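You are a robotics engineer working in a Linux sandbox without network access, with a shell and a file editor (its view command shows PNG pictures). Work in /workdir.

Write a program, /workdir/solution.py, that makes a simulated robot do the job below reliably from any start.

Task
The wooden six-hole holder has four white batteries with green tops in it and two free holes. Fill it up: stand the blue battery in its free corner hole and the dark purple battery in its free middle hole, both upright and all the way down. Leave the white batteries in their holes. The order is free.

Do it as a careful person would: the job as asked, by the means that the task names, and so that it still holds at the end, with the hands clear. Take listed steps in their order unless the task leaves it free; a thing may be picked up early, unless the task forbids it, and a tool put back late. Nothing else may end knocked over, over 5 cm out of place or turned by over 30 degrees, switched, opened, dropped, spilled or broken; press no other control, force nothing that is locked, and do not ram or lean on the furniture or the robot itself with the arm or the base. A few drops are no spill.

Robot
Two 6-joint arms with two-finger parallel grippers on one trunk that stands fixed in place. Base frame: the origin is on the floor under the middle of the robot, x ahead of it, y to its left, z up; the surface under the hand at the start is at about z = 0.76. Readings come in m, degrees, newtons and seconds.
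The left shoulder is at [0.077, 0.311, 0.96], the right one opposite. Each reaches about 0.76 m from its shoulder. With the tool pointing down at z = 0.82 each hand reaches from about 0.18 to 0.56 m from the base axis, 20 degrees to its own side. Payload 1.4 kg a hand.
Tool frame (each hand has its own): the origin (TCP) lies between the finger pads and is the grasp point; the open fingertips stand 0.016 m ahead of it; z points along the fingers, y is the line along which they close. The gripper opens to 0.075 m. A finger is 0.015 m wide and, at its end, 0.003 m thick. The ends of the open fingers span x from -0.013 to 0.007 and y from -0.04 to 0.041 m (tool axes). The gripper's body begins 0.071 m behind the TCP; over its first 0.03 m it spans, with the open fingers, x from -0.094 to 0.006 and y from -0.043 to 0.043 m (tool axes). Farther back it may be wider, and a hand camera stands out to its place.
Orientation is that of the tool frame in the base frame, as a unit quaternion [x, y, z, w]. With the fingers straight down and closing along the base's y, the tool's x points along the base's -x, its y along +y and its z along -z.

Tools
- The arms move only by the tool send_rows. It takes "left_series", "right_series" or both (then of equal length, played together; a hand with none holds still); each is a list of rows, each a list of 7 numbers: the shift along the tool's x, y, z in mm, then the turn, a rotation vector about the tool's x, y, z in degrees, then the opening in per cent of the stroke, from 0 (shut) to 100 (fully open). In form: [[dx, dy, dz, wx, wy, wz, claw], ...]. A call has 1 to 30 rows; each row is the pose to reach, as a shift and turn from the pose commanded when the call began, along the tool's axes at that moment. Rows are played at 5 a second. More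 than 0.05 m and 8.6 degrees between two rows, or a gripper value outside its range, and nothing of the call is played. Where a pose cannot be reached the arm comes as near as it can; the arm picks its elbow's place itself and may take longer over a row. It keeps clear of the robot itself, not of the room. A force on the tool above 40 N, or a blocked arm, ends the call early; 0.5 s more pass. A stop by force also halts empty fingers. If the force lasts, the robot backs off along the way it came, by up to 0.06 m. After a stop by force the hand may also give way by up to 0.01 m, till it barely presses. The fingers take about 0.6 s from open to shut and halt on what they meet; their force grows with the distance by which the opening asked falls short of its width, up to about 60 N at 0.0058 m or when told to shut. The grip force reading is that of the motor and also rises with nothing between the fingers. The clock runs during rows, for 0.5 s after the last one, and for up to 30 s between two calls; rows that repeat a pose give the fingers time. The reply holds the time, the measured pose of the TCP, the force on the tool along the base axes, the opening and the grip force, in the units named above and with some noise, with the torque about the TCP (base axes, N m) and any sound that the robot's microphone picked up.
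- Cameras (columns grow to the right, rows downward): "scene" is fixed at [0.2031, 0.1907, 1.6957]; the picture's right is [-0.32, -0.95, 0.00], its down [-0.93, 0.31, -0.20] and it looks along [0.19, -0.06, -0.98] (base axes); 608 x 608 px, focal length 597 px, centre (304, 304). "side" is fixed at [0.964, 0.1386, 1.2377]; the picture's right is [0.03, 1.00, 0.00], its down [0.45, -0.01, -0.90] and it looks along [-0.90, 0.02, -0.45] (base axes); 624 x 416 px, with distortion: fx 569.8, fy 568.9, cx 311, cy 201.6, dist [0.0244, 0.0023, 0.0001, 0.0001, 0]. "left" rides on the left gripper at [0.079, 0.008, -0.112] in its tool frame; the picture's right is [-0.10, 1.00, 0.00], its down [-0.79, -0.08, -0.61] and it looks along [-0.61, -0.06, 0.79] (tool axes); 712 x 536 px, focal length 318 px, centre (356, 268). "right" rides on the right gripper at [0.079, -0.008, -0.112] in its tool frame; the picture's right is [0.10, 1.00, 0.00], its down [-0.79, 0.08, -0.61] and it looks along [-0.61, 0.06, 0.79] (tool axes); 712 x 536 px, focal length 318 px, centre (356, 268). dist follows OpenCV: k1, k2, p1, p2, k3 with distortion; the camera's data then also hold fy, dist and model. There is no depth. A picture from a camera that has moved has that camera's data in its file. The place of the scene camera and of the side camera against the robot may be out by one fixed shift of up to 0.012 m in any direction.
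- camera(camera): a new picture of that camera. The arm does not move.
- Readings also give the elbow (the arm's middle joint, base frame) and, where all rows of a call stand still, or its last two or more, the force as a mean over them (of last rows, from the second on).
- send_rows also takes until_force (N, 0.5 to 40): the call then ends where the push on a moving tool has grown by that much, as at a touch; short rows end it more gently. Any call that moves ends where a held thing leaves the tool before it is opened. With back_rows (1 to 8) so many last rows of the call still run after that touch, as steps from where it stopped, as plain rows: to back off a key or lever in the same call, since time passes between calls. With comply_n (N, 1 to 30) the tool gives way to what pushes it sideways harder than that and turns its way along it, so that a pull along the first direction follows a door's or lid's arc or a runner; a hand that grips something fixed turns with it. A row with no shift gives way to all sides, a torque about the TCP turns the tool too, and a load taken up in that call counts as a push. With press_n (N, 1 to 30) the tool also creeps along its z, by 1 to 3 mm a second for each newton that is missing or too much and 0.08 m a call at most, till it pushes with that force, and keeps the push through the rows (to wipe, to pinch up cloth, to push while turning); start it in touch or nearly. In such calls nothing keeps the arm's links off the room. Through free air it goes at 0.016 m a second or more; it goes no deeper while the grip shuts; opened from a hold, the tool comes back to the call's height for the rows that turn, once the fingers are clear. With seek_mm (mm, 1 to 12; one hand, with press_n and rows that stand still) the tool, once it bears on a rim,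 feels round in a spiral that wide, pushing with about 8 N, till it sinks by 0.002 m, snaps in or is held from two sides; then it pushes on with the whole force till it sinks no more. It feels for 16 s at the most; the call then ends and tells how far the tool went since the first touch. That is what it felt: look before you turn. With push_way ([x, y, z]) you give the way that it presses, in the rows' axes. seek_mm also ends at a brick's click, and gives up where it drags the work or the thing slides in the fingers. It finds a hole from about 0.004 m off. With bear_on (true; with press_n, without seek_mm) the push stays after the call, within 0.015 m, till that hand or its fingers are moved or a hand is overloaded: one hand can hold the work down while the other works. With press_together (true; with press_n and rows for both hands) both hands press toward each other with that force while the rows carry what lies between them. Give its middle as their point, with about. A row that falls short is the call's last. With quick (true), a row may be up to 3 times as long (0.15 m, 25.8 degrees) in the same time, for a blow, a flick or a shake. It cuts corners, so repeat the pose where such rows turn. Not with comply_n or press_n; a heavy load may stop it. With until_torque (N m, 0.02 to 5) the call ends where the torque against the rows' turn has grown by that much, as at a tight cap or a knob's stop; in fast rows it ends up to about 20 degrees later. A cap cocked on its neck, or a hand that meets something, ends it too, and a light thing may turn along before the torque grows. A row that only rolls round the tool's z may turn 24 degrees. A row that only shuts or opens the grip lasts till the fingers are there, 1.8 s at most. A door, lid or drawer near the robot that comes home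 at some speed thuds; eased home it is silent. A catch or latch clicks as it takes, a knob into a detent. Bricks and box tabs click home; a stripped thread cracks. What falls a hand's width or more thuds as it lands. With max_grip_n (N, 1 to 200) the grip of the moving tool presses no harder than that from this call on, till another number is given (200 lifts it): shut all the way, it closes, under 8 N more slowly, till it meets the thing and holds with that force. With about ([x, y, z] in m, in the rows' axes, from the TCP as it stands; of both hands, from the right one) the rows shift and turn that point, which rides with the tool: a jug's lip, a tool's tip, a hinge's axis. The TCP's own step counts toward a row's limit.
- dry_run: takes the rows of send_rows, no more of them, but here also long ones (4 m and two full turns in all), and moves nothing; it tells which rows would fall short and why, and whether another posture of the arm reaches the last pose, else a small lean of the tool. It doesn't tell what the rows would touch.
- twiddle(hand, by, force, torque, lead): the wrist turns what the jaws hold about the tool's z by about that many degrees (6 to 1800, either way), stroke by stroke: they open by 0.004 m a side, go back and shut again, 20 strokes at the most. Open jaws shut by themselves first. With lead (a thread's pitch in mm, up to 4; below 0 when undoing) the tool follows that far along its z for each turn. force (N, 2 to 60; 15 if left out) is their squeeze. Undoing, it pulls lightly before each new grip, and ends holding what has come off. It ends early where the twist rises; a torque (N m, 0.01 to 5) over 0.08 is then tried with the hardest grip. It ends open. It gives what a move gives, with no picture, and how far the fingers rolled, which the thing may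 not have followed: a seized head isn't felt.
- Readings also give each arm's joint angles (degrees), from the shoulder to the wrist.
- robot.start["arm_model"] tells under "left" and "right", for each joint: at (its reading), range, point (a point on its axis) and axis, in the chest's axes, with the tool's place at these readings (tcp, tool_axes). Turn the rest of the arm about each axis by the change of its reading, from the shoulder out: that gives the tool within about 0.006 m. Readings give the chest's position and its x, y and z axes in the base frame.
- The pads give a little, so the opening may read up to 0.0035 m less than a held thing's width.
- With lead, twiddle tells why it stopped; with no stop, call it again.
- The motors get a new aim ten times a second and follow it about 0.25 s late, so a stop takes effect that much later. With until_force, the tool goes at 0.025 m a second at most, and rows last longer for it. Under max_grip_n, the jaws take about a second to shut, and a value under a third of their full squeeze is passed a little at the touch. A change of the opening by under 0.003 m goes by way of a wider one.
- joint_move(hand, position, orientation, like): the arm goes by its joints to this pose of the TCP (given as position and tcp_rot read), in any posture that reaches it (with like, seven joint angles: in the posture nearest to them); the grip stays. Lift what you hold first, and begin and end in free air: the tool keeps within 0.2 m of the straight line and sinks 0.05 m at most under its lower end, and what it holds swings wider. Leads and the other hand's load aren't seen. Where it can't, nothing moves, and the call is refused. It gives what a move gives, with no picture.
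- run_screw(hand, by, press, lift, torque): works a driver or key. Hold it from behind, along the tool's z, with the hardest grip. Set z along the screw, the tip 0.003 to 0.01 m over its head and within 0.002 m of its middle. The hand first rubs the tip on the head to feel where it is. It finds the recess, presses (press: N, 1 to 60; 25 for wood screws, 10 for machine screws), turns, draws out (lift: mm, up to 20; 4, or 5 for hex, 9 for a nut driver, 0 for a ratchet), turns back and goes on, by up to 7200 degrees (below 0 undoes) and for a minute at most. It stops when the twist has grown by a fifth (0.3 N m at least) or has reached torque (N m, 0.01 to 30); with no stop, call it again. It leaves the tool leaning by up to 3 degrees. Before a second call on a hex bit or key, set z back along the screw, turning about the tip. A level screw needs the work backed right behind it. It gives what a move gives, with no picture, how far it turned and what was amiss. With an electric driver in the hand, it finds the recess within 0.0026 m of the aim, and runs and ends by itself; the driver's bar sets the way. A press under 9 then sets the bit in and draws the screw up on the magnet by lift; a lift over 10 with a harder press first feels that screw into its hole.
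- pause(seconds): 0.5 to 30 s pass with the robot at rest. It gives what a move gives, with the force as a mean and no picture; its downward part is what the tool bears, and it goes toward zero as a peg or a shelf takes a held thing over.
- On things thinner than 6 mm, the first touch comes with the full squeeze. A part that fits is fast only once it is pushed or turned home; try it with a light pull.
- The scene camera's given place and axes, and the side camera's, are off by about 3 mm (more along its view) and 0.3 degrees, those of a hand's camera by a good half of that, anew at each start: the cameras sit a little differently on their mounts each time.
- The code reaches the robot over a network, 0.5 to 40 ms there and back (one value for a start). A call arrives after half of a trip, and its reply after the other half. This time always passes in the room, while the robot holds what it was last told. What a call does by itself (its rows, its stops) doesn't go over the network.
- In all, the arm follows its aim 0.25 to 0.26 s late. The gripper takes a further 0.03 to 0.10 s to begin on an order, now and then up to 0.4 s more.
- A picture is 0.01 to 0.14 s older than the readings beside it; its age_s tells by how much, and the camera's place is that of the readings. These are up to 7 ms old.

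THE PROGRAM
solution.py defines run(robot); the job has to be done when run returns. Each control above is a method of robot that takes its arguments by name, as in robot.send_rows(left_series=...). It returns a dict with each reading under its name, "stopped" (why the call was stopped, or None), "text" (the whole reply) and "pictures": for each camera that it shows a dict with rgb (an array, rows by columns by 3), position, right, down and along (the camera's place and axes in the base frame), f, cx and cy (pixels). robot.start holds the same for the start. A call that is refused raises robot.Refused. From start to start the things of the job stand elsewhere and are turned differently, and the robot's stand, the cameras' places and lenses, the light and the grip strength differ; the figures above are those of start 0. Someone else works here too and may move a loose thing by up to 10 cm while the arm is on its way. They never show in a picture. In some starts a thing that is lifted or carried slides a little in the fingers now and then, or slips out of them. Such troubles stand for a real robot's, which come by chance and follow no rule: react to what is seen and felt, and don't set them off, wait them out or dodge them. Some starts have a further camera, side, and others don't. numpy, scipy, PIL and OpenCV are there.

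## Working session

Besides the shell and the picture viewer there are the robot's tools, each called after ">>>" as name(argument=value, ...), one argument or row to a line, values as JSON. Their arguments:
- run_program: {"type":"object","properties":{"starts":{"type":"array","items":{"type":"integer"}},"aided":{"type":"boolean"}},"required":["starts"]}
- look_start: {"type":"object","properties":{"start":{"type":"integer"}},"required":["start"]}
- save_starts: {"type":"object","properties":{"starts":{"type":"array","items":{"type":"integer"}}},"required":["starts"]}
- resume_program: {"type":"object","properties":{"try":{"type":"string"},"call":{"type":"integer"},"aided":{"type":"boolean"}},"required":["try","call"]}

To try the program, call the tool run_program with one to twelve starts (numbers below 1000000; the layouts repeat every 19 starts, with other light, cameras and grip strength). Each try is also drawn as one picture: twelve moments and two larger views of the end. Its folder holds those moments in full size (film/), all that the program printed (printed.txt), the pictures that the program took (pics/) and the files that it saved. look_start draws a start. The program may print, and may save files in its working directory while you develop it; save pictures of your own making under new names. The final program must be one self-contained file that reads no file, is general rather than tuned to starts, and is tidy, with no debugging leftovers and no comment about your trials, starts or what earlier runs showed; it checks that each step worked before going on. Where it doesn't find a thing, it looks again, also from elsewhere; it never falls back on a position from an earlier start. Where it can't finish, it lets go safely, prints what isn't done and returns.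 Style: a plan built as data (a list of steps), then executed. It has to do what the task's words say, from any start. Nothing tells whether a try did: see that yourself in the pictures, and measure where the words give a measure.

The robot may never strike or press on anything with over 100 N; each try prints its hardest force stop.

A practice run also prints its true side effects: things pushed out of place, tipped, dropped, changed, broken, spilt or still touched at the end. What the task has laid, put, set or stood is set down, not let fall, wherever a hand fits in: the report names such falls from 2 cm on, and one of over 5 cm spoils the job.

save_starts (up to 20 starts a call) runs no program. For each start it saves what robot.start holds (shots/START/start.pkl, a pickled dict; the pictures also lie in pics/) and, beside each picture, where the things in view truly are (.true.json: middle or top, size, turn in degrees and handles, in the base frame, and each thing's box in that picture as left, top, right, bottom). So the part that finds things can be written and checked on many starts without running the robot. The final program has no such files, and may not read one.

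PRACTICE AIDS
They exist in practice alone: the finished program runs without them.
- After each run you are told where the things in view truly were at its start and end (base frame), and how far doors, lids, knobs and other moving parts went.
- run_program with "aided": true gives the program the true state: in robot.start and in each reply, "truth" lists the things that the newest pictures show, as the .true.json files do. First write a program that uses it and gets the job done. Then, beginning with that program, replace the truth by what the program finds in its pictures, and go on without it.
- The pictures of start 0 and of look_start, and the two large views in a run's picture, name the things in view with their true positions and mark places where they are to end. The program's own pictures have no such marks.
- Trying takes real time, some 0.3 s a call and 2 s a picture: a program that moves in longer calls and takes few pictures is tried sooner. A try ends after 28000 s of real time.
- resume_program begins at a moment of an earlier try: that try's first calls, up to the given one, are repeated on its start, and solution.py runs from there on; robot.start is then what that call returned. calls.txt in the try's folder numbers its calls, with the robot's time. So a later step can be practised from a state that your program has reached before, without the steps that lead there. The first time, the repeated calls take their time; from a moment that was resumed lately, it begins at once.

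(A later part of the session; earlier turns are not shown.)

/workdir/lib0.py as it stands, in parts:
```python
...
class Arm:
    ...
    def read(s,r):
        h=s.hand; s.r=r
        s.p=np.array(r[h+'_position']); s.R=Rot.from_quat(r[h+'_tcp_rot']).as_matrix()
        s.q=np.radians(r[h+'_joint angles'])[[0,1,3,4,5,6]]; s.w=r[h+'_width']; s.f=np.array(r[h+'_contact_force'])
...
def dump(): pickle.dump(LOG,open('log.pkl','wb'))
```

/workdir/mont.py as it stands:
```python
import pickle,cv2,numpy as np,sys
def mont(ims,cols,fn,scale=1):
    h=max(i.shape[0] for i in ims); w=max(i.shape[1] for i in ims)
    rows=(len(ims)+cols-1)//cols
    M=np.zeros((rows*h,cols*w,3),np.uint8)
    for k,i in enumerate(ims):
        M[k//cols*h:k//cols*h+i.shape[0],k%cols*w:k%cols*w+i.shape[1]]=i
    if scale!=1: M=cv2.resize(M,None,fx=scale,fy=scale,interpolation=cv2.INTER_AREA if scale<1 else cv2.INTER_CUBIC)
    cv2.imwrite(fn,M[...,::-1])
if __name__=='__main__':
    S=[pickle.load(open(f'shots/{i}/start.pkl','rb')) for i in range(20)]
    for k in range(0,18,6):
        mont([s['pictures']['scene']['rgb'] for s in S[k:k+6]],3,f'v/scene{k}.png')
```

View /workdir/v/a.png

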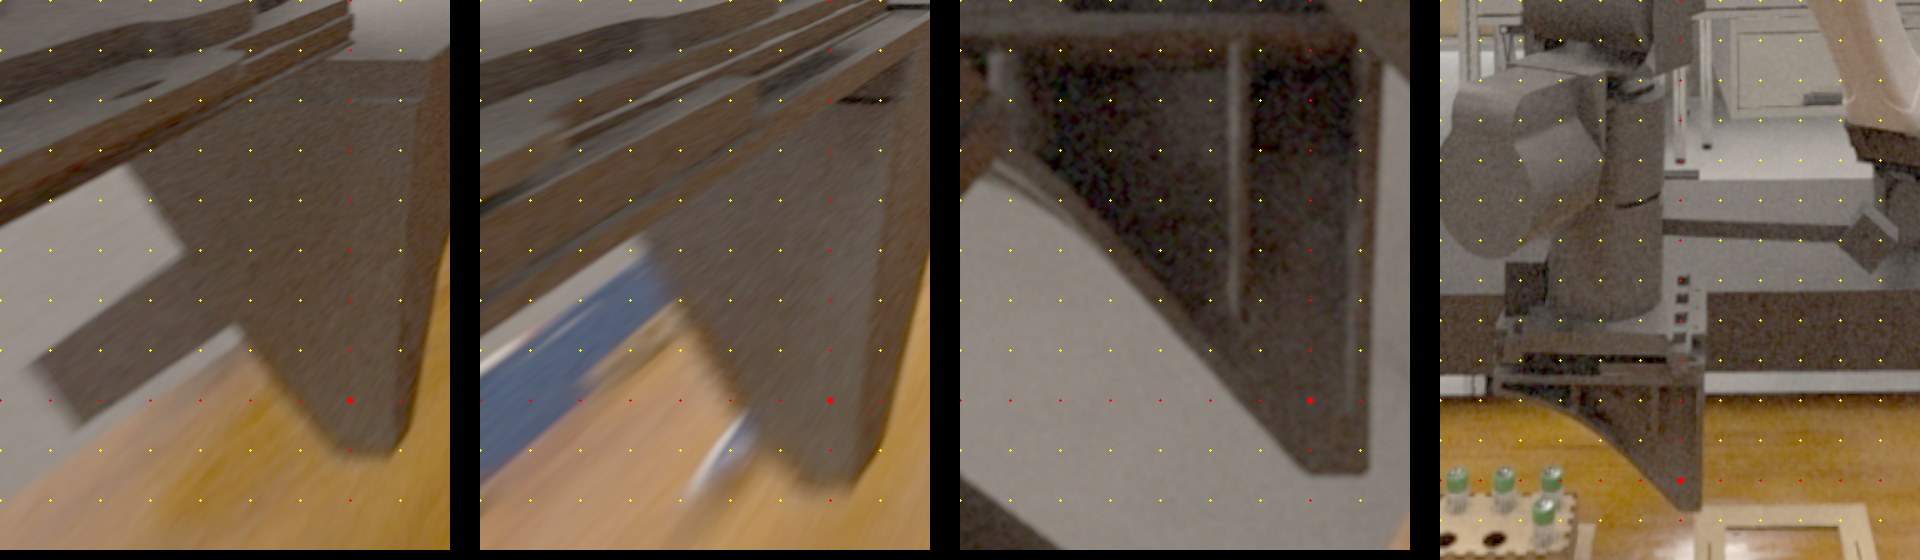

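```bash
cd /workdir; mkdir -p src; cat > src/a_base.py <<'E'
"""Stand the blue and the purple battery in the free holes of the wooden holder.

The arms' readings are too rough for these holes, so the holder is the reference:
each hand camera finds its own pose from the holder's edges, and the free hand
watches from the side while the other one works. Lengths are in m, angles in rad.
"""
import itertools
from collections import namedtuple

import cv2
import numpy as np
from scipy.spatial.transform import Rotation

MM = 1e-3
DEG = np.pi / 180
UP = np.array([0.0, 0.0, 1.0])
TABLE = 0.76

# An AA battery: a coloured sleeve from its foot on, then a pale band at the plus end.
RADIUS = 7.1 * MM
LENGTH = 49.3 * MM
SLEEVE = {"blue": 40.0 * MM, "purple": 39.0 * MM}

# The holder, in a frame on the middle of its top; sizes are half sizes.
HEIGHT = 30 * MM
DEPTH = 27 * MM
BOX = np.array([27.5, 45.0]) * MM
PLATE = np.array([37.5, 55.0]) * MM
HOLE_RADIUS = 7.75 * MM
HOLES = np.array([(x, y, 0) for x in (15, -15) for y in (-30, 0, 30)]) * MM

# A finger in the tool frame, level by level: z, lowest x, highest x, thickness.
FINGER = np.array([(16, -4.5, 6, 3), (0, -18, 7, 8), (-20, -37, 7, 16),
                   (-38, -58, 7, 23), (-52, -94, 7, 27), (-71, -94, 7, 30)]) * MM
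FINGERTIP = np.array([5.0, 1.2, 15.0]) * MM

Pose = namedtuple("Pose", "p R")
Battery = namedtuple("Battery", "colour foot axis")


class Setback(Exception):
    """A step has not worked; the job is taken up again with a fresh look."""


# ---------------------------------------------------------------- geometry

def unit(v):
    return v / np.maximum(np.linalg.norm(v, axis=-1, keepdims=True), 1e-12)


def norm(v):
    return np.linalg.norm(v, axis=-1)


def turn(vector):
    return cv2.Rodrigues(np.array(vector, float))[0]


def turn_vector(matrix):
    return Rotation.from_matrix(matrix).as_rotvec()


def turn_onto(a, b):
    """The smallest turn that takes the direction a to the direction b."""
    axis = np.cross(a, b)
    return turn(unit(axis) * np.arctan2(norm(axis), a @ b))


def heading(angle):
    return np.array([np.cos(angle), np.sin(angle), 0.0])


def bearing(v):
    return np.arctan2(v[1], v[0])


def level(v):
    return v * np.array([1.0, 1.0, 0.0])


def to_world(pose, points):
    return points @ pose.R.T + pose.p


def to_local(pose, points):
    return (points - pose.p) @ pose.R


def raised(pose, height):
    return Pose(pose.p + height * UP, pose.R)


def tool_axes(yaw, lean):
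    """Fingers down, the camera's side toward yaw; a positive lean lifts that side."""
    x = heading(yaw)
    return np.column_stack([x, np.cross(-UP, x), -UP]) @ turn([0, lean, 0])


def along(battery, distance):
    return battery.foot + np.multiply.outer(distance, battery.axis)


def middle(battery):
    return along(battery, LENGTH / 2)


def tilt(battery):
    return np.arccos(np.clip(battery.axis[2], -1, 1))


def robust_step(jacobian, offset, weight, reach, prior, pull):
    """One least-squares step that disregards outliers; gives it and its covariance."""
    step = np.zeros(jacobian.shape[1])
    for k in range(1, 7):
        rest = (offset - jacobian @ step) / max(0.6, 1.5 * reach * 0.6 ** k)
        w = weight / (1 + rest ** 2) ** 2
        information = jacobian.T @ (jacobian * w[:, None]) + prior
        step = np.linalg.solve(information, jacobian.T @ (w * offset) + prior @ pull)
    return step, np.linalg.inv(information)


# ---------------------------------------------------------------- pictures

def ramp(value, zero, one):
    return np.clip((value - zero) / (one - zero), 0, 1)


def sample(image, uv):
    flat = uv.reshape(-1, 1, 2).astype(np.float32)
    values = cv2.remap(image, flat, None, cv2.INTER_LINEAR, borderMode=cv2.BORDER_REPLICATE)
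    return values.reshape(uv.shape[:-1] + image.shape[2:])


def profiles(image, uv, normals, steps):
    return sample(image, uv[:, None] + normals[:, None] * steps[:, None])


def peaks(score, steps):
    """Place and height of each row's peak; the height is 0 for a peak at an end."""
    k = np.clip(score.argmax(1), 1, len(steps) - 2)
    a, b, c = (score[np.arange(len(k)), k + d] for d in (-1, 0, 1))
    fraction = np.clip(0.5 * (a - c) / np.minimum(a - 2 * b + c, -1e-9), -0.5, 0.5)
    return steps[k] + (steps[1] - steps[0]) * fraction, b * ((b >= a) & (b >= c))


def patches(image, uv, reach):
    """The square patches of an image around the given pixels."""
    margin = [(reach, reach)] * 2 + [(0, 0)] * (image.ndim - 2)
    padded = np.pad(image, margin)
    return (padded[v:v + 2 * reach + 1, u:u + 2 * reach + 1] for u, v in np.rint(uv).astype(int))


class View:
    """A picture with its colour maps and the best known pose of its camera."""

    def __init__(self, picture, pose):
        self.pose = pose
        self.locked = False
        self.f = picture["f"]
        self.centre = np.array([picture["cx"], picture["cy"]]) - 0.5
        rgb = np.asarray(picture["rgb"], np.float32)
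        self.linear = cv2.GaussianBlur((rgb / 255) ** 2.2, (0, 0), 0.7)
        self.free = np.ones(rgb.shape[:2], np.uint8)

        # The table's wood sets the white balance and the exposure.
        r, g, b = np.moveaxis(np.log(cv2.GaussianBlur(rgb, (0, 0), 0.8) + 2), 2, 0)
        red, blue = r - g, b - g
        table = (red > 0.35) & (blue < -0.7) & (g > 3.2)
        if table.sum() > 2000:
            cast = 0.7 * np.clip(np.median(red[table]) - 0.57, -0.1, 0.1)
            red, blue = red - cast, blue + cast
            g = g - np.log(np.clip(np.exp(np.median(g[table])), 40, 80) / 58)
        self.light = light = np.exp(g) / 58
        magenta = red + blue
        self.maps = {
            "blue": ramp(blue - red, 0.1, 0.35) * ramp(blue, 0.05, 0.2) * ramp(light, 0.2, 0.35),
            "purple": (ramp(magenta, 0.06, 0.2) * ramp(blue, -0.5, -0.3) * ramp(red, 0.1, 0.22)
                       * ramp(red, 0.95, 0.75) * ramp(light, 0.2, 0.33) * ramp(light, 1.5, 1.15)),
            "green": ramp(-red, 0.0, 0.15) * ramp(-blue, 0.08, 0.2) * ramp(light, 0.25, 0.4),
            "pale": ramp(red, 0.55, 0.4) * ramp(blue, -0.8, -0.55) * ramp(light, 0.6, 1.0),
            "board": ramp(red, 0.52, 0.45) * ramp(red, 0.0, 0.05) * ramp(blue, -0.08, -0.13),
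        }

    def project(self, points, pose=None):
        local = to_local(pose or self.pose, points)
        return local[..., :2] / np.maximum(local[..., 2:], 1e-3) * self.f + self.centre

    def ray(self, uv):
        return unit(self.pose.R @ np.append((np.asarray(uv) - self.centre) / self.f, 1))

    def on_level(self, uv, z):
        ray = self.ray(uv)
        return self.pose.p + ray * (z - self.pose.p[2]) / min(ray[2], -1e-3)

    def pixel_size(self, point):
        return max(to_local(self.pose, point)[2], 0.02) / self.f

    def shows(self, uv):
        """Which pixels lie in the picture and are not covered by a gripper."""
        rows, columns = self.free.shape
        inside = ((uv > 3) & (uv < (columns - 4, rows - 4))).all(-1)
        return inside & (sample(self.free, uv) > 0)


E
cat > src/b_holder.py <<'E'
# ---------------------------------------------------------------- the holder

def holder_edges():
    """Points on the holder's edges, and at each the way from the light to the dark side."""
    edges = []

    def side(axis, sign, at, low, high, z, spacing):
        count = int((high - low - 2) / spacing)
        for t in low + 1 + (np.arange(count) + 0.5) * (high - low - 2) / count:
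            edges.append((sign * at, t, z, sign, 0, 0) if axis == 0 else (t, sign * at, z, 0, sign, 0))

    tabs = ([(-42, -33)] + [(y - 3, y + 3) for y in range(-24, 25, 12)] + [(33, 42)],
            [(-24.5, -20.5)] + [(x - 2.5, x + 3.5) for x in (-12, 0, 12)] + [(21.5, 24.5)])
    for axis, sign in itertools.product((0, 1), (-1, 1)):
        rim = BOX[axis] / MM
        side(axis, sign, PLATE[axis] / MM, -PLATE[1 - axis] / MM, PLATE[1 - axis] / MM, -DEPTH / MM, 4)
        for low, high in tabs[axis]:
            side(axis, sign, rim - 3, low, high, 0, 1.3)
        for k, t in enumerate(np.ravel(tabs[axis])[1:-1]):
            at, way = sign * (rim - 1.5), 1 if k % 2 else -1
            edges.append((at, t, 0, 0, way, 0) if axis == 0 else (t, at, 0, way, 0, 0))
    for hole, angle in itertools.product(HOLES, np.arange(24) * 15 * DEG):
        edges.append((*(hole + HOLE_RADIUS * heading(angle)) / MM, *-heading(angle)))
    edges = np.array(edges, float)
    return edges[:, :3] * MM, edges[:, 3:]


EDGES, DARKWARD = holder_edges()


def behind_batteries(points, eye, batteries):
    """Which points have one of the batteries between them and the eye."""
    hidden = np.zeros(len(points), bool)
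    sight = unit(eye - points)
    for battery in batteries:
        offset = along(battery, np.linspace(3 * MM, LENGTH - 3 * MM, 10))[:, None] - points
        ahead = (offset * sight).sum(-1)
        hidden |= ((norm(offset - ahead[..., None] * sight) < RADIUS + 1.7 * MM) & (ahead > -6 * MM)).any(0)
    return hidden


def behind_box(points, eye, holder):
    """Which points below the holder's top have its box between them and the eye."""
    points, eye = to_local(holder, points), to_local(holder, eye)
    way = points + np.linspace(0, 0.15, 40)[:, None, None] * unit(eye - points)
    inside = (abs(way[..., :2]) < BOX + 2.5 * MM).all(-1) & (way[..., 2] < 0)
    return inside.any(0) & (points[:, 2] < -0.5 * MM)


def seen_edges(view, camera, holder, batteries):
    """The holder's edge points that a camera sees, with their pixels and normals."""
    points, ways = to_world(holder, EDGES), DARKWARD @ holder.R.T
    uv = view.project(points, camera)
    normals = unit(view.project(points + 1e-4 * np.cross(ways, UP), camera) - uv)[:, ::-1] * (1, -1)
    normals *= np.sign(((view.project(points + 1e-4 * ways, camera) - uv) * normals).sum(1))[:, None]
    seen = (view.shows(uv) & ~behind_batteries(points, camera.p, batteries)
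            & ~behind_box(points, camera.p, holder))
    return points[seen], uv[seen], normals[seen]


def fit_camera(view, camera, holder, batteries):
    """Fit a camera's pose to the holder's edges: share that match, pose, covariance."""
    grey = view.linear[..., 1:].mean(2)
    prior = np.diag(np.array([0.01] * 3 + [0.05] * 3 + [0.15]) ** -2.0)
    first = camera
    for reach in (5, 4, 3, 2.5, 2, 2):
        points, uv, normals = seen_edges(view, camera, holder, batteries)
        if len(points) < 55:
            return 0.0, camera, None
        steps = np.arange(-reach, reach + 0.1, 0.5)
        offset, drop = peaks(profiles(grey, uv, normals, steps - 1)
                             - profiles(grey, uv, normals, steps + 1), steps)
        lit = uv + normals * (offset[:, None] - 1.5)
        valid = (drop > 0.22 * sample(grey, lit)) & (sample(view.maps["board"], lit) > 0.5)
        moved = [Pose(camera.p + d[:3], turn(d[3:]) @ camera.R) for d in 1e-5 * np.eye(6)]
        slopes = [((view.project(points, pose) - uv) * normals).sum(1) / 1e-5 for pose in moved]
        jacobian = np.column_stack(slopes + [np.ones(len(uv))])
        pull = np.r_[np.zeros(3), turn_vector(first.R @ camera.R.T), 0]
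        step, covariance = robust_step(jacobian, offset, valid / 0.5 ** 2, reach, prior, pull)
        camera = Pose(camera.p + step[:3], turn(step[3:6]) @ camera.R)
    matches = (valid & (abs(offset - jacobian @ step) < 0.7)).sum()
    return matches / max(len(uv), 90), camera, 4 * covariance[:6, :6]


def lock_on(view, guesses, reach):
    """Look for the holder within so many pixels of each guess (its pose, its batteries).

    Gives the best guess and the camera's pose and covariance against it, or None.
    """
    grey = cv2.GaussianBlur(np.log(view.linear[..., 1:].mean(2) + 0.004), (0, 0), 0.9)
    fall = -np.dstack(np.gradient(grey)[::-1])
    fall *= (cv2.dilate(view.maps["board"], np.ones((5, 5))) / (norm(fall) + 0.08))[..., None]
    trials = []
    for (holder, batteries), scale in itertools.product(guesses, (0.92, 0.96, 1.0, 1.04, 1.08)):
        camera = Pose(holder.p + scale * (view.pose.p - holder.p), view.pose.R)
        _, uv, normals = seen_edges(view, camera, holder, batteries)
        if len(uv) < 40:
            continue
        score = sum(patch @ n for patch, n in zip(patches(fall, uv, reach), normals.astype(np.float32)))
        shift = np.array(cv2.minMaxLoc(score)[3]) - reach
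        slide = camera.R[:, :2] @ shift * scale * view.pixel_size(holder.p)
        trials.append((score.max(), Pose(camera.p - slide, camera.R), holder, batteries))
    best_share, best = 0.55, None
    for _, camera, holder, batteries in sorted(trials, key=lambda t: -t[0])[:5]:
        share, camera, covariance = fit_camera(view, camera, holder, batteries)
        if 0.3 < share < 0.75:
            share, camera, covariance = fit_camera(view, camera, holder, batteries)
        if share > best_share and norm(turn_vector(camera.R @ view.pose.R.T)) < 15 * DEG:
            best_share, best = share, (holder, camera, covariance)
        if best_share > 0.75:
            break
    return best


def seated(holder, hole, colour="white"):
    return Battery(colour, to_world(holder, HOLES[hole]) - DEPTH * UP, UP)


def find_holder(view):
    """Search a whole picture for the holder; gives its pose and its white batteries' holes."""
    green = (view.maps["green"] > 0.5).astype(np.uint8)
    _, _, stats, centres = cv2.connectedComponentsWithStats(cv2.dilate(green, np.ones((3, 3))))
    tops = []
    for area, uv in zip(stats[1:, cv2.CC_STAT_AREA], centres[1:]):
        top = view.on_level(uv, TABLE + LENGTH)
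        if norm(top - view.pose.p) < 0.6 and 8 * MM < np.sqrt(area) * view.pixel_size(top) < 36 * MM:
            tops.append(top)
    groups = {tuple(k for k, other in enumerate(tops) if norm(other - top) < 0.085) for top in tops}
    for group in sorted(groups, key=len, reverse=True)[:3]:
        centre = level(np.mean([tops[k] for k in group], 0)) + (TABLE + HEIGHT) * UP
        poses = [Pose(centre, turn(yaw * UP)) for yaw in np.arange(-90, 90, 6) * DEG]
        guesses = [(pose, [seated(pose, k) for k in range(6)]) for pose in poses]
        found = lock_on(view, guesses, min(60, int(0.03 / view.pixel_size(centre))))
        if found is None:
            continue
        holder, camera, _ = found
        for pose in (holder, Pose(centre, turn(np.pi * UP) @ holder.R)):
            rims = np.array([6 * MM * heading(a) for a in np.arange(12) * 30 * DEG])
            rims = to_world(pose, HOLES[:, None] + rims) + (LENGTH - DEPTH - 2 * MM) * UP
            greenness = sample(view.maps["green"], view.project(rims, camera)).mean(1)
            order = np.argsort(-greenness)
            whites = sorted(order[:4])
            if 4 in whites and 1 not in whites and greenness[order[3]] > greenness[order[4]] + 0.1:
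                return carried_over(pose, camera, view.pose), whites
    return None


def carried_over(holder, fitted, believed):
    """Where the holder stands if a camera fitted against it is really at the believed pose."""
    spot = to_world(believed, to_local(fitted, holder.p))
    yaw = bearing(believed.R @ fitted.R.T @ holder.R[:, 0])
    return Pose(level(spot) + (TABLE + HEIGHT) * UP, turn(yaw * UP))


E
cat > dev.py <<'E'
import glob,pickle,time,sys
for f in sorted(glob.glob('/workdir/src/[a-y]_*.py')): exec(compile(open(f).read(),f,'exec'))
from mont import mont
np.set_printoptions(suppress=True,linewidth=200)
def campose(p): return Pose(np.array(p['position']),Rotation.from_matrix(np.column_stack([p['right'],p['down'],p['along']])).as_matrix())
E
cat > t9.py <<'E'
from dev import *
OUT=[]
for run in ['003_start0','004_start1','004_start4','004_start13']:
  for l in pickle.load(open(f'runs/{run}/log.pkl','rb')):
    if l['cam'] not in('left','right'): continue
    if 'H' not in l: l.update(H=np.array([.323,-.005,.79]),B=np.array([.41,.125,.767]),P=np.array([.429,-.056,.785]))
    v=View(l['pic'],campose(l['pic'])); H=Pose(l['H'],np.eye(3)); W=[seated(H,k) for k in (2,3,4,5)]
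    t=time.time(); f=find_holder(v); t1=time.time(); r=lock_on(v,[(H,W)],70); t2=time.time()
    sh=0
    if r:
        sh=fit_camera(v,r[1],H,W)[0]; l['cpose']=r[1]; l['run']=run; OUT.append(l)
    print(run[4:],l['cam'],l['tag'],f and (((f[0].p-H.p)/MM).round()[:2].tolist(),round(bearing(f[0].R[:,0])/DEG),[int(k) for k in f[1]]),'%.2f  %.1f %.1f'%(sh,t1-t,t2-t1))
pickle.dump(OUT,open('v/locked.pkl','wb'))
E
python3 t9.py
```

```text
start0 right r0 ([-2.0, 2.0], 0, [2, 3, 4, 5]) 0.89  0.4 0.0
start0 right r1 ([-1.0, 1.0], 0, [2, 3, 4, 5]) 0.91  0.4 0.0
start0 right r2 ([-3.0, 1.0], 0, [2, 3, 4, 5]) 0.85  0.5 0.0
start0 right r3 ([-2.0, 0.0], 0, [2, 3, 4, 5]) 0.94  0.4 0.0
start0 right r4 ([0.0, 1.0], 0, [2, 3, 4, 5]) 0.79  0.6 0.0
start0 right r5 ([-1.0, 0.0], 0, [2, 3, 4, 5]) 0.89  0.5 0.0
start0 right r6 ([-3.0, 1.0], 0, [2, 3, 4, 5]) 0.92  0.4 0.0
start0 right r7 ([-1.0, -1.0], 0, [2, 3, 4, 5]) 0.92  0.4 0.0
start0 right seeL ([-1.0, 1.0], 0, [2, 3, 4, 5]) 0.99  0.4 0.0
start0 left closed None 0.99  0.7 0.0
start0 right seeL ([-2.0, 1.0], 0, [2, 3, 4, 5]) 0.99  0.4 0.0
start0 left w14 None 0.00  0.4 0.0
start0 right seeLfar ([-2.0, -0.0], 0, [2, 3, 4, 5]) 0.92  0.4 0.0
start0 right seeLfar ([-2.0, -0.0], 0, [2, 3, 4, 5]) 0.91  0.4 0.0
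start0 left blue None 0.56  1.0 0.2
start1 right 0 ([-8.0, 5.0], -1, [2, 3, 4, 5]) 0.95  0.4 0.0
start1 right 1 ([-8.0, 3.0], -2, [2, 3, 4, 5]) 0.83  0.5 0.0
start1 right 2 ([-7.0, 3.0], -2, [2, 3, 4, 5]) 0.82  0.6 0.0
start1 right 3 ([-6.0, 3.0], -2, [2, 3, 4, 5]) 0.91  0.4 0.0
start1 right 4 None 0.91  0.4 0.0
start1 right 5 ([-4.0, 4.0], -2, [2, 3, 4, 5]) 0.90  0.4 0.0
start1 right 6 ([-8.0, -1.0], -2, [2, 3, 4, 5]) 0.85  0.4 0.0
start1 right 7 ([-1.0, 3.0], -2, [2, 3, 4, 5]) 0.83  0.4 0.0
start1 right 8 ([-7.0, 4.0], 0, [2, 3, 4, 5]) 0.92  0.4 0.0
start1 left 0 ([-1.0, -19.0], 2, [2, 3, 4, 5]) 0.93  0.3 0.0
start1 left 1 ([4.0, -23.0], 2, [2, 3, 4, 5]) 0.90  0.4 0.0
start1 left 2 ([-3.0, -15.0], 1, [2, 3, 4, 5]) 0.84  0.4 0.0
start1 left 3 ([11.0, -32.0], 2, [2, 3, 4, 5]) 0.00  0.4 0.1
start1 left 4 None 0.72  1.0 0.2
start1 left 5 ([-5.0, -17.0], 1, [2, 3, 4, 5]) 0.87  0.4 0.0
start1 left 6 ([-5.0, -17.0], 1, [2, 3, 4, 5]) 0.94  0.4 0.0
start1 left 7 ([-4.0, -12.0], 1, [2, 3, 4, 5]) 0.81  0.4 0.0
start1 left 8 ([-4.0, -13.0], 1, [2, 3, 4, 5]) 0.92  0.4 0.0
start1 left blue None 0.00  0.0 0.1
start4 right 0 ([10.0, 11.0], 1, [2, 3, 4, 5]) 0.94  0.4 0.0
start4 right 1 ([5.0, 12.0], 3, [2, 3, 4, 5]) 0.87  0.4 0.0
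start4 right 2 ([3.0, 14.0], 3, [2, 3, 4, 5]) 0.88  0.4 0.0
start4 right 3 ([5.0, 7.0], 3, [2, 3, 4, 5]) 0.92  0.4 0.0
start4 right 4 None 0.85  0.4 0.0
start4 right 5 ([3.0, 11.0], 3, [2, 3, 4, 5]) 0.90  0.4 0.0
start4 right 6 ([2.0, 16.0], 3, [2, 3, 4, 5]) 0.94  0.4 0.0
start4 right 7 ([-1.0, 5.0], 4, [2, 3, 4, 5]) 0.90  0.5 0.0
start4 right 8 ([8.0, 10.0], 0, [2, 3, 4, 5]) 0.90  0.4 0.0
start4 left 0 ([-10.0, -22.0], -1, [2, 3, 4, 5]) 0.96  0.4 0.0
start4 left 1 ([-3.0, -22.0], 0, [2, 3, 4, 5]) 0.84  0.4 0.0
start4 left 2 ([-5.0, -16.0], 0, [2, 3, 4, 5]) 0.82  0.6 0.0
start4 left 3 ([10.0, -31.0], 0, [2, 3, 4, 5]) 0.00  0.4 0.1
start4 left 4 None 0.70  0.5 0.2
start4 left 5 ([-7.0, -18.0], 0, [2, 3, 4, 5]) 0.90  0.4 0.0
start4 left 6 ([-10.0, -17.0], 0, [2, 3, 4, 5]) 0.93  0.4 0.0
start4 left 7 ([-1.0, -14.0], 1, [2, 3, 4, 5]) 0.80  0.4 0.0
start4 left 8 ([-8.0, -15.0], -1, [2, 3, 4, 5]) 0.95  0.4 0.0
start4 left blue None 0.00  0.0 0.1
start13 right 0 ([-2.0, 7.0], 1, [2, 3, 4, 5]) 0.99  0.4 0.0
start13 right 1 ([-2.0, 3.0], 1, [2, 3, 4, 5]) 0.81  0.5 0.0
start13 right 2 ([-1.0, 3.0], 1, [2, 3, 4, 5]) 0.81  0.5 0.0
start13 right 3 ([-0.0, 0.0], 0, [2, 3, 4, 5]) 0.91  0.4 0.0
start13 right 4 None 0.89  0.4 0.0
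start13 right 5 ([-2.0, 2.0], 1, [2, 3, 4, 5]) 0.92  0.4 0.0
start13 right 6 ([-1.0, 4.0], 1, [2, 3, 4, 5]) 0.89  0.4 0.0
start13 right 7 ([-3.0, 2.0], 0, [2, 3, 4, 5]) 0.83  0.4 0.0
start13 right 8 ([2.0, 4.0], 1, [2, 3, 4, 5]) 0.91  0.4 0.0
start13 left 0 ([-1.0, 16.0], 0, [2, 3, 4, 5]) 0.95  0.4 0.0
start13 left 1 ([-14.0, 33.0], 0, [2, 3, 4, 5]) 0.89  0.4 0.0
start13 left 2 ([1.0, 14.0], 0, [2, 3, 4, 5]) 0.95  0.4 0.0
start13 left 3 ([-10.0, 26.0], 0, [2, 3, 4, 5]) 0.90  0.5 0.0
start13 left 4 ([19.0, -10.0], 0, [2, 3, 4, 5]) 0.96  0.4 0.0
start13 left 5 ([-1.0, 9.0], 0, [2, 3, 4, 5]) 0.89  0.4 0.0
start13 left 6 ([3.0, 15.0], 0, [2, 3, 4, 5]) 0.88  0.4 0.0
start13 left 7 ([3.0, 6.0], 0, [2, 3, 4, 5]) 0.71  0.4 0.2
start13 left 8 None 0.95  0.5 0.0
start13 left blue None 0.73  0.0 0.2
```

```bash
cd /workdir; cat > t10.py <<'E'
from dev import *
O=pickle.load(open('v/locked.pkl','rb'))
res={}
for l in O:
    v=View(l['pic'],l['cpose']); H=Pose(l['H'],np.eye(3)); W=[seated(H,k) for k in (2,3,4,5)]
    if v.pixel_size(H.p)>.75e-3: continue
    grey=v.linear[...,1:].mean(2)
    P,uv,n=seen_edges(v,v.pose,H,W); st=np.arange(-2,2.1,.5)
    off,dr=peaks(profiles(grey,uv,n,st-1)-profiles(grey,uv,n,st+1),st)
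    idx=norm((P-H.p)[:,None]-EDGES).argmin(1)
    k=((v.project(P+DARKWARD[idx]*1e-4)-uv)*n).sum(1)*10
    lit=uv+n*(off[:,None]-1.5); ok=(dr>.22*sample(grey,lit))&(sample(v.maps['board'],lit)>.5)
    for i,o,kk in zip(idx[ok],off[ok],k[ok]):
        e=EDGES[i]/MM; d=DARKWARD[i]
        if i>=len(EDGES)-144: key=('hole',(i-len(EDGES)+144)//24,(i-len(EDGES)+144)%24//6)
        else: a=int(abs(d[1])>.5); key=('plate' if e[2]<0 else 'tab','xy'[a],round(float(e[a]),1),int(d[a]))
        res.setdefault(key,[]).append(o/kk)
print('; '.join('%s %d %.2f'%(' '.join(map(str,k)),len(res[k]),np.median(res[k])) for k in sorted(res)))
E
python3 t10.py
cat > src/c_battery.py <<'E'
# ---------------------------------------------------------------- the batteries

def outline(battery, eye, start, end):
    """Outline of a stretch of a battery as an eye sees it: points, tangents, outward ways."""
    toward = eye - battery.foot
    toward = toward - (toward @ battery.axis) * battery.axis
    limit = np.arccos(min(RADIUS / max(norm(toward), 1e-6), 0.95))
    front = unit(toward)
    across = np.cross(battery.axis, front)
    parts = []
    for sign, distance in ((-1, start), (1, end)):
        out = np.cos(limit) * front + sign * np.sin(limit) * across
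        parts += [(along(battery, s) + RADIUS * out, battery.axis, out)
                  for s in np.linspace(start + 1.5 * MM, end - 1.5 * MM, 24)]
        for angle in np.linspace(-0.85, 0.85, 14) * limit:
            out = np.cos(angle) * front + np.sin(angle) * across
            parts.append((along(battery, distance) + RADIUS * out,
                          np.cross(battery.axis, out), sign * battery.axis))
    return np.array(parts).transpose(1, 0, 2)


def seen_outline(view, battery, scenery):
    """The points of the sleeve's outline that a view shows, with their pixels and normals."""
    points, tangents, ways = outline(battery, view.pose.p, 0, SLEEVE[battery.colour])
    uv = view.project(points)
    normals = unit(view.project(points + 1e-4 * tangents) - uv)[:, ::-1] * (1, -1)
    normals *= np.sign(((view.project(points + 1e-4 * ways) - uv) * normals).sum(1))[:, None]
    seen = view.shows(uv) & ~scenery.hides(points, view.pose.p)
    return points[seen], uv[seen], normals[seen]


def surface_colour(view, battery, start, end, colour, scenery):
    """How much a stretch of a battery has of a colour, and the share of it that is seen."""
    toward = view.pose.p - battery.foot
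    front = unit(toward - (toward @ battery.axis) * battery.axis)
    ring = [np.cos(a) * front + np.sin(a) * np.cross(battery.axis, front) for a in np.linspace(-0.9, 0.9, 7)]
    points = (along(battery, np.linspace(start, end, 12))[:, None] + RADIUS * np.array(ring)).reshape(-1, 3)
    uv = view.project(points)
    seen = view.shows(uv) & ~scenery.hides(points, view.pose.p)
    return (sample(view.maps[colour], uv) * seen).sum() / max(seen.sum(), 8), seen.mean()


def likeness(view, battery, scenery):
    """How well a view shows this battery in this pose, from 0 to about 1."""
    sleeve = SLEEVE[battery.colour]
    _, uv, normals = seen_outline(view, battery, scenery)
    inside, share = surface_colour(view, battery, 2 * MM, sleeve - 2 * MM, battery.colour, scenery)
    if len(uv) < 12 or share < 0.12:
        return 0.0
    band, band_share = surface_colour(view, battery, sleeve + 2 * MM, LENGTH - MM, "pale", scenery)
    gap = 1.5 + 1.5 * MM / view.pixel_size(battery.foot)
    around = sample(view.maps[battery.colour], uv + gap * normals).mean()
    return (inside - 1.5 * around) * (0.5 + 0.5 * (band if band_share > 0.2 else 0.5))


def edge_offsets(view, colour, uv, normals, reach):
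    """How far along each normal the sleeve ends, and whether that edge is clear."""
    steps = np.arange(-reach, reach + 0.1, 0.5)

    def mean_at(image, shifts):
        return np.mean([profiles(image, uv, normals, steps + shift) for shift in shifts], 0)

    if reach > 3:
        coloured = view.maps[colour]
        fall = mean_at(coloured, (-3, -2, -1)) - mean_at(coloured, (1, 2, 3, 5))
        offset, height = peaks(fall * (1 - 0.3 * (steps / reach) ** 2), steps)
        return offset, height > 0.25
    inner, outer = (profiles(view.linear, uv, normals, sign * np.array([2.0, 3.0])).mean(1) for sign in (-1, 1))
    scale = (inner + outer) / 2 + 0.01
    contrast = (inner - outer) / scale
    fall = ((mean_at(view.linear, (-1,)) - mean_at(view.linear, (1,))) * (unit(contrast) / scale)[:, None]).sum(2)
    offset, height = peaks(fall, steps)
    coloured = profiles(view.maps[colour], uv, normals, np.array([-4.0, -3.0, -2.0])).max(1)
    return offset, (height > 0.15) & (coloured > 0.3)


def fit_battery(views, battery, beliefs, scenery, reach=12):
    """Fit a battery's pose to its outline in the views; gives it and the share of edges that match.

    beliefs(battery) gives what else is known of the pose, as errors in standard deviations.
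    """
    prior = np.diag(np.array([0.01] * 3 + [0.2] * 2 + [0.2]) ** -2.0)
    for pixels in (reach, max(0.6 * reach, 4), 4, 3.5, 2.5, 2, 2):
        centre = middle(battery)
        basis = np.zeros((5, 6))
        basis[:3, :3] = np.eye(3)
        basis[3:, 3:] = np.linalg.svd(battery.axis[None])[2][1:]

        def moved(step, points):
            change = step @ basis
            return (points - centre) @ turn(change[3:]).T + centre + change[:3]

        def changed(step):
            foot, top = moved(step, along(battery, np.array([0.0, 1.0])))
            return Battery(battery.colour, foot, top - foot)

        rows, offsets, valids = [], [], []
        for view in views:
            points, uv, normals = seen_outline(view, battery, scenery)
            if len(uv) == 0:
                continue
            offset, valid = edge_offsets(view, battery.colour, uv, normals, pixels)
            slopes = [((view.project(moved(d, points)) - uv) * normals).sum(1) / 1e-5 for d in 1e-5 * np.eye(5)]
            rows.append(np.column_stack(slopes + [np.ones(len(uv))]))
            offsets.append(offset)
            valids.append(valid)
        if sum(valid.sum() for valid in valids) < 10:
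            return battery, 0.0
        jacobian, offset, valid = np.vstack(rows), np.concatenate(offsets), np.concatenate(valids)
        doubt = beliefs(battery)
        slopes = np.column_stack([(beliefs(changed(d)) - doubt) / 1e-5 for d in 1e-5 * np.eye(5)] + [0 * doubt])
        information = prior + slopes.T @ slopes
        pull = np.linalg.solve(information, -slopes.T @ doubt)
        step, _ = robust_step(jacobian, offset, valid / (0.45 * pixels) ** 2, pixels, information, pull)
        battery = changed(step[:5])
    return battery, (valid & (abs(offset - jacobian @ step) < 1)).mean()


def on_table(standing, slack):
    """The belief that a battery stands or lies on the table, within slack in height."""
    def beliefs(battery):
        if standing:
            return np.r_[battery.foot[2] - TABLE, 0.1 * battery.axis[:2]] / slack
        return np.array([middle(battery)[2] - TABLE - RADIUS, 0.06 * battery.axis[2]]) / slack
    return beliefs


def near(guess, slack, angle):
    """The belief that a battery is about where a guess has it."""
    return lambda battery: np.r_[(middle(battery) - middle(guess)) / slack, (battery.axis - guess.axis) / angle]


def spots(view, colour):
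    """The pixels in the middle of each patch of a colour that could be a battery."""
    mask = (view.maps[colour] > 0.5).astype(np.uint8) * view.free
    mask = cv2.morphologyEx(mask, cv2.MORPH_CLOSE, np.ones((3, 3)))
    mask = cv2.morphologyEx(mask, cv2.MORPH_OPEN, np.ones((4, 4)))
    mask = cv2.morphologyEx(mask, cv2.MORPH_CLOSE, np.ones((7, 7)))
    _, _, stats, centres = cv2.connectedComponentsWithStats(mask)
    found = []
    for area, uv in zip(stats[1:, cv2.CC_STAT_AREA], centres[1:]):
        spot = view.on_level(uv, TABLE + 2 * RADIUS)
        size = np.sqrt(area) * view.pixel_size(spot)
        if norm(spot - view.pose.p) < 0.6 and 6 * MM < size < 45 * MM:
            found.append((abs(size - 22 * MM), uv))
    return [uv for _, uv in sorted(found, key=lambda f: f[0])[:8]]


def find_battery(view, colour, scenery, slack):
    """Poses on the table in which a view may show the battery, with their likeness; best first."""
    found = []
    for uv in spots(view, colour):
        guesses = []
        for axis in [UP] + [heading(a) for a in np.arange(24) * 15 * DEG]:
            half = SLEEVE[colour] / 2
            centre = view.on_level(uv, TABLE + max(half * axis[2], RADIUS))
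            guesses.append(Battery(colour, centre - half * axis, axis))
        lying = sorted(guesses[1:], key=lambda guess: -likeness(view, guess, scenery))
        for guess in guesses[:1] + lying[:2]:
            if likeness(view, guess, scenery) > 0.03:
                battery, share = fit_battery([view], guess, on_table(guess is guesses[0], slack), scenery)
                found.append((likeness(view, battery, scenery) * np.sqrt(share), battery))
    return sorted(found, key=lambda f: -f[0])


class Scenery:
    """The holder and the batteries in it."""

    def __init__(self, holder, whites):
        self.holder = holder
        self.filled = dict.fromkeys(whites, "white")
        free = [k for k in range(len(HOLES)) if k not in whites]
        self.holes = {"corner" if HOLES[k, 1] else "middle": k for k in free}

    def batteries(self):
        return [seated(self.holder, hole, colour) for hole, colour in self.filled.items()]

    def mouth(self, name):
        return to_world(self.holder, HOLES[self.holes[name]])

    def hides(self, points, eye):
        return behind_batteries(points, eye, self.batteries()) | behind_box(points, eye, self.holder)


E
cat > t11.py <<'E'
from dev import *
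O=pickle.load(open('v/locked.pkl','rb'))
ims=[]
for l in O:
    v=View(l['pic'],l['cpose']); S=Scenery(Pose(l['H'],np.eye(3)),(2,3,4,5))
    s=''
    for col,key,ax in (('purple','P',UP),('blue','B',np.array([0,1.,0]))):
        T=Battery(col,l[key]-.025*ax,ax); t=time.time()
        F=find_battery(v,col,S,1*MM)
        good=[f for f in F if norm(middle(f[1])-middle(T))<.008 and f[1].axis@ax>.9]; bad=[f[0] for f in F if not any(f is g for g in good)]
        s+=' | T%.2f bad%.2f '%(likeness(v,T,S),max(bad+[0]))
        if good:
            b=good[0][1]; s+='%.2f %s'%(good[0][0],((b.foot-T.foot)/MM).round(1))
            P,uv,n=seen_outline(v,b,S); off,ok=edge_offsets(v,col,uv,n,2); c=v.project(middle(b))
            if v.pixel_size(b.foot)<.75e-3:
                im=cv2.resize(cv2.getRectSubPix(l['pic']['rgb'],(70,70),tuple(c)),None,fx=3,fy=3,interpolation=cv2.INTER_CUBIC); im=(255*(im/255)**.7).astype(np.uint8)
                for p,o in zip(uv,ok&(abs(off)<1)): cv2.circle(im,tuple(np.rint((p-c+35)*3-.5).astype(int)),1,(0,255,0) if o else (255,0,0),-1)
                ims.append(im)
    print(l['run'][9:],l['cam'][0],l['tag'],s)
mont(ims[::max(1,len(ims)//28)][:32],8,'v/a.png')
E
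python3 t11.py
```

```text
hole 0 0 312 0.09; hole 0 1 311 0.12; hole 0 2 292 0.08; hole 0 3 306 0.06; hole 1 0 313 0.07; hole 1 1 296 0.05; hole 1 2 292 0.06; hole 1 3 322 0.06; plate x -37.5 -1 1134 -0.00; plate x 37.5 1 458 -0.09; plate y -55.0 -1 442 0.02; plate y 55.0 1 440 -0.01; tab x -24.5 -1 1133 0.04; tab x -20.5 -1 73 0.49; tab x -14.5 1 59 -0.40; tab x -8.5 -1 64 0.45; tab x -2.5 1 78 -0.36; tab x 3.5 -1 92 0.51; tab x 9.5 1 87 -0.44; tab x 15.5 -1 78 0.45; tab x 21.5 1 75 -0.39; tab x 24.5 1 1077 0.10; tab y -42.0 -1 398 0.06; tab y -33.0 -1 99 0.05; tab y -27.0 1 97 0.01; tab y -21.0 -1 97 -0.00; tab y -15.0 1 102 0.04; tab y -9.0 -1 102 0.06; tab y -3.0 1 104 0.07; tab y 3.0 -1 95 0.00; tab y 9.0 1 93 0.05; tab y 15.0 -1 91 -0.00; tab y 21.0 1 85 0.08; tab y 27.0 -1 76 0.03; tab y 33.0 1 69 0.12; tab y 42.0 1 340 0.09
0 r r0  | T0.89 bad0.52 0.81 [-0.1 -0.4 -0. ] | T0.50 bad0.19 0.38 [-1.3 -1.2  0.1]
0 r r1  | T0.87 bad0.62 0.80 [ 0.6 -0.6 -0.1] | T0.43 bad0.18 0.35 [-1.  -1.2  0.1]
0 r r2  | T0.87 bad0.52 0.78 [ 0.6 -0.2 -0.3] | T0.39 bad0.15 
0 r r3  | T0.84 bad0.24 0.82 [ 0.5 -0.4 -0.3] | T0.21 bad0.16 
0 r r4  | T0.85 bad0.66 0.77 [-0.2 -0.5  0. ] | T0.66 bad0.23 0.33 [-0.7  1.5  0.1]
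0 r r5  | T0.87 bad0.24 0.74 [ 0.5 -0.3 -0.1] | T0.60 bad0.21 0.40 [-3.3 -0.5  0.1]
0 r r6  | T0.40 bad0.25 0.30 [ 0.6  0.7 -0.2] | T0.00 bad0.00 
0 r r7  | T0.99 bad0.35 0.87 [0.4 0.6 0.2] | T0.00 bad0.00 
0 r seeL  | T0.88 bad0.52 0.79 [1.  0.2 0. ] | T0.10 bad0.00 
0 l closed  | T0.83 bad0.67 0.79 [ 0.3 -0.8 -0. ] | T0.00 bad0.00 
0 r seeL  | T0.86 bad0.54 0.80 [0.9 0.1 0.1] | T0.10 bad0.00 
0 r seeLfar  | T0.84 bad0.52 0.80 [0.8 0.8 0.1] | T0.28 bad0.00 
0 r seeLfar  | T0.86 bad0.56 0.80 [1.  0.9 0.1] | T0.23 bad0.00 
0 l blue  | T0.75 bad0.31 0.72 [-0.3 -1.5  0. ] | T0.54 bad0.07 0.36 [-0.7 -0.2 -0.4]
1 r 0  | T0.92 bad0.57 0.88 [ 0.8  0.5 -0.1] | T0.02 bad0.00 
1 r 1  | T0.89 bad0.26 0.80 [ 0.  -0.4 -0.1] | T0.37 bad0.13 0.16 [7.7 3.5 0.1]
1 r 2  | T0.92 bad0.35 0.86 [ 0.1 -0.2 -0.1] | T0.28 bad0.12 0.15 [-2.4  0.8  0.1]
1 r 3  | T0.72 bad0.00  | T0.01 bad0.15 
1 r 4  | T0.98 bad0.45 0.89 [ 0.2  0.  -0.2] | T0.23 bad0.14 
1 r 5  | T0.01 bad0.00  | T0.46 bad0.17 0.39 [-1.1 -1.2  0.1]
1 r 6  | T0.69 bad0.00  | T0.01 bad0.19 
1 r 7  | T0.88 bad0.16 0.77 [ 0.4 -0.8 -0.2] | T0.63 bad0.21 0.41 [-3.1 -0.3  0.1]
1 r 8  | T0.99 bad0.51 0.92 [ 0.9  0.4 -0.1] | T0.35 bad0.14 
1 l 0  | T0.80 bad0.58 0.79 [ 1.  -1.8  0. ] | T0.42 bad0.00 0.31 [-0.1  2.   0. ]
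1 l 1  | T0.88 bad0.54 0.85 [ 0.2 -0.9 -0.1] | T0.65 bad0.36 
1 l 2  | T0.91 bad0.66 0.89 [-0.  -0.7 -0. ] | T0.69 bad0.23 0.32 [-1.   2.   0.1]
1 l 4  | T0.85 bad0.60 0.82 [-0. -1. -0.] | T0.22 bad0.00 
1 l 5  | T0.00 bad0.00  | T0.19 bad0.34 
1 l 6  | T-0.00 bad0.00  | T0.00 bad0.00 
1 l 7  | T0.80 bad0.22 0.76 [ 0.5 -0.8 -0.2] | T0.00 bad0.00 
1 l 8  | T0.85 bad0.50 0.85 [-0.1 -1.8  0.1] | T0.63 bad0.00 
4 r 0  | T0.73 bad0.40 0.69 [0.7 0.7 0. ] | T0.12 bad0.00 
4 r 1  | T0.86 bad0.57 0.80 [ 0.7  0.2 -0.1] | T0.48 bad0.09 0.37 [ 0.6 -0.3  0. ]
4 r 2  | T0.95 bad0.69 0.86 [ 0.3  0.1 -0.1] | T0.29 bad0.05 0.17 [-0.3  1.7  0.1]
4 r 3  | T0.92 bad0.44 0.84 [ 0.4  0.3 -0.1] | T0.00 bad0.14 
4 r 4  | T0.89 bad0.54 0.82 [-0.2  0.2 -0. ] | T0.03 bad0.00 
4 r 5  | T0.78 bad0.56 0.68 [ 0.  -0.4 -0. ] | T0.56 bad0.22 0.43 [-0.9 -1.2  0.1]
4 r 6  | T0.36 bad0.32 0.28 [ 0.3  0.1 -0.1] | T0.49 bad0.30 
4 r 7  | T0.11 bad0.16  | T0.72 bad0.32 0.63 [ 0.4  0.  -0.1]
4 r 8  | T0.90 bad0.30 0.85 [-0.2  0.4  0.2] | T0.38 bad0.15 
4 l 0  | T0.42 bad0.23 0.39 [ 0.5 -1.1 -0.1] | T0.71 bad0.00 0.60 [ 0.3 -0.4 -0.3]
4 l 1  | T0.88 bad0.40 0.77 [ 0.1 -0.2 -0.1] | T0.76 bad0.56 
4 l 2  | T0.87 bad0.48 0.75 [-0.1 -0.3 -0.1] | T0.81 bad0.44 
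4 l 4  | T0.86 bad0.65 0.77 [-0.1 -0.6 -0.1] | T0.52 bad0.11 
4 l 5  | T0.85 bad0.58 0.80 [0.9 0.1 0. ] | T0.42 bad0.16 
4 l 6  | T0.84 bad0.28 0.75 [ 0.5 -0.1 -0. ] | T0.00 bad0.00 
4 l 7  | T0.82 bad0.34 0.72 [-0.  -0.4 -0.1] | T0.00 bad0.00 
4 l 8  | T0.89 bad0.37 0.90 [ 0.2 -1.5 -0. ] | T0.72 bad0.09 
13 r 0  | T1.00 bad0.68 0.92 [ 0.7  0.4 -0.2] | T0.12 bad0.00 
13 r 1  | T0.84 bad0.12 0.72 [-0.2 -0.4  0.1] | T0.45 bad0.15 0.17 [7.9 3.4 0.1]
13 r 2  | T0.82 bad0.15 0.77 [ 0.  -0.7 -0.1] | T0.49 bad0.16 
13 r 3  | T0.00 bad0.00  | T0.00 bad0.14 
13 r 4  | T0.97 bad0.16 0.85 [ 0.  -0.3 -0. ] | T0.09 bad0.06 
13 r 5  | T0.86 bad0.49 0.88 [ 0.3 -0.9 -0.2] | T0.55 bad0.22 0.43 [-0.6 -0.4  0.1]
13 r 6  | T0.00 bad0.00  | T0.34 bad0.18 
13 r 7  | T0.00 bad0.00  | T0.67 bad0.23 0.46 [-3.2 -0.5  0.1]
13 r 8  | T0.00 bad0.00  | T0.37 bad0.15 
13 l 0  | T0.87 bad0.58 0.87 [ 0.2 -1.6 -0. ] | T0.37 bad0.00 0.17 [ 3.9  2.2 -0.1]
13 l 1  | T0.94 bad0.74 0.90 [-0.2 -0.6  0. ] | T0.49 bad0.30 0.41 [ 0.  2. -0.]
13 l 2  | T0.97 bad0.58 0.93 [-0.  -0.4  0.1] | T0.63 bad0.24 0.37 [-0.1  2.1  0. ]
13 l 3  | T0.96 bad0.57 0.89 [-0.  -0.9  0.1] | T0.67 bad0.29 0.38 [-0.1  1.9 -0.1]
13 l 4  | T0.90 bad0.64  | T0.25 bad0.10 
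13 l 5  | T0.40 bad0.12 0.27 [ 0.7 -0.7 -0. ] | T0.00 bad0.04 
13 l 6  | T-0.01 bad0.00  | T0.00 bad0.00 
13 l 7  | T0.89 bad0.73 0.89 [-0.  -0.8  0. ] | T0.00 bad0.00 
13 l 8  | T0.00 bad0.43  | T0.00 bad0.00 
13 l blue  | T0.00 bad0.00  | T0.29 bad0.13 0.12 [-1.4 -7.7  0.1]
```

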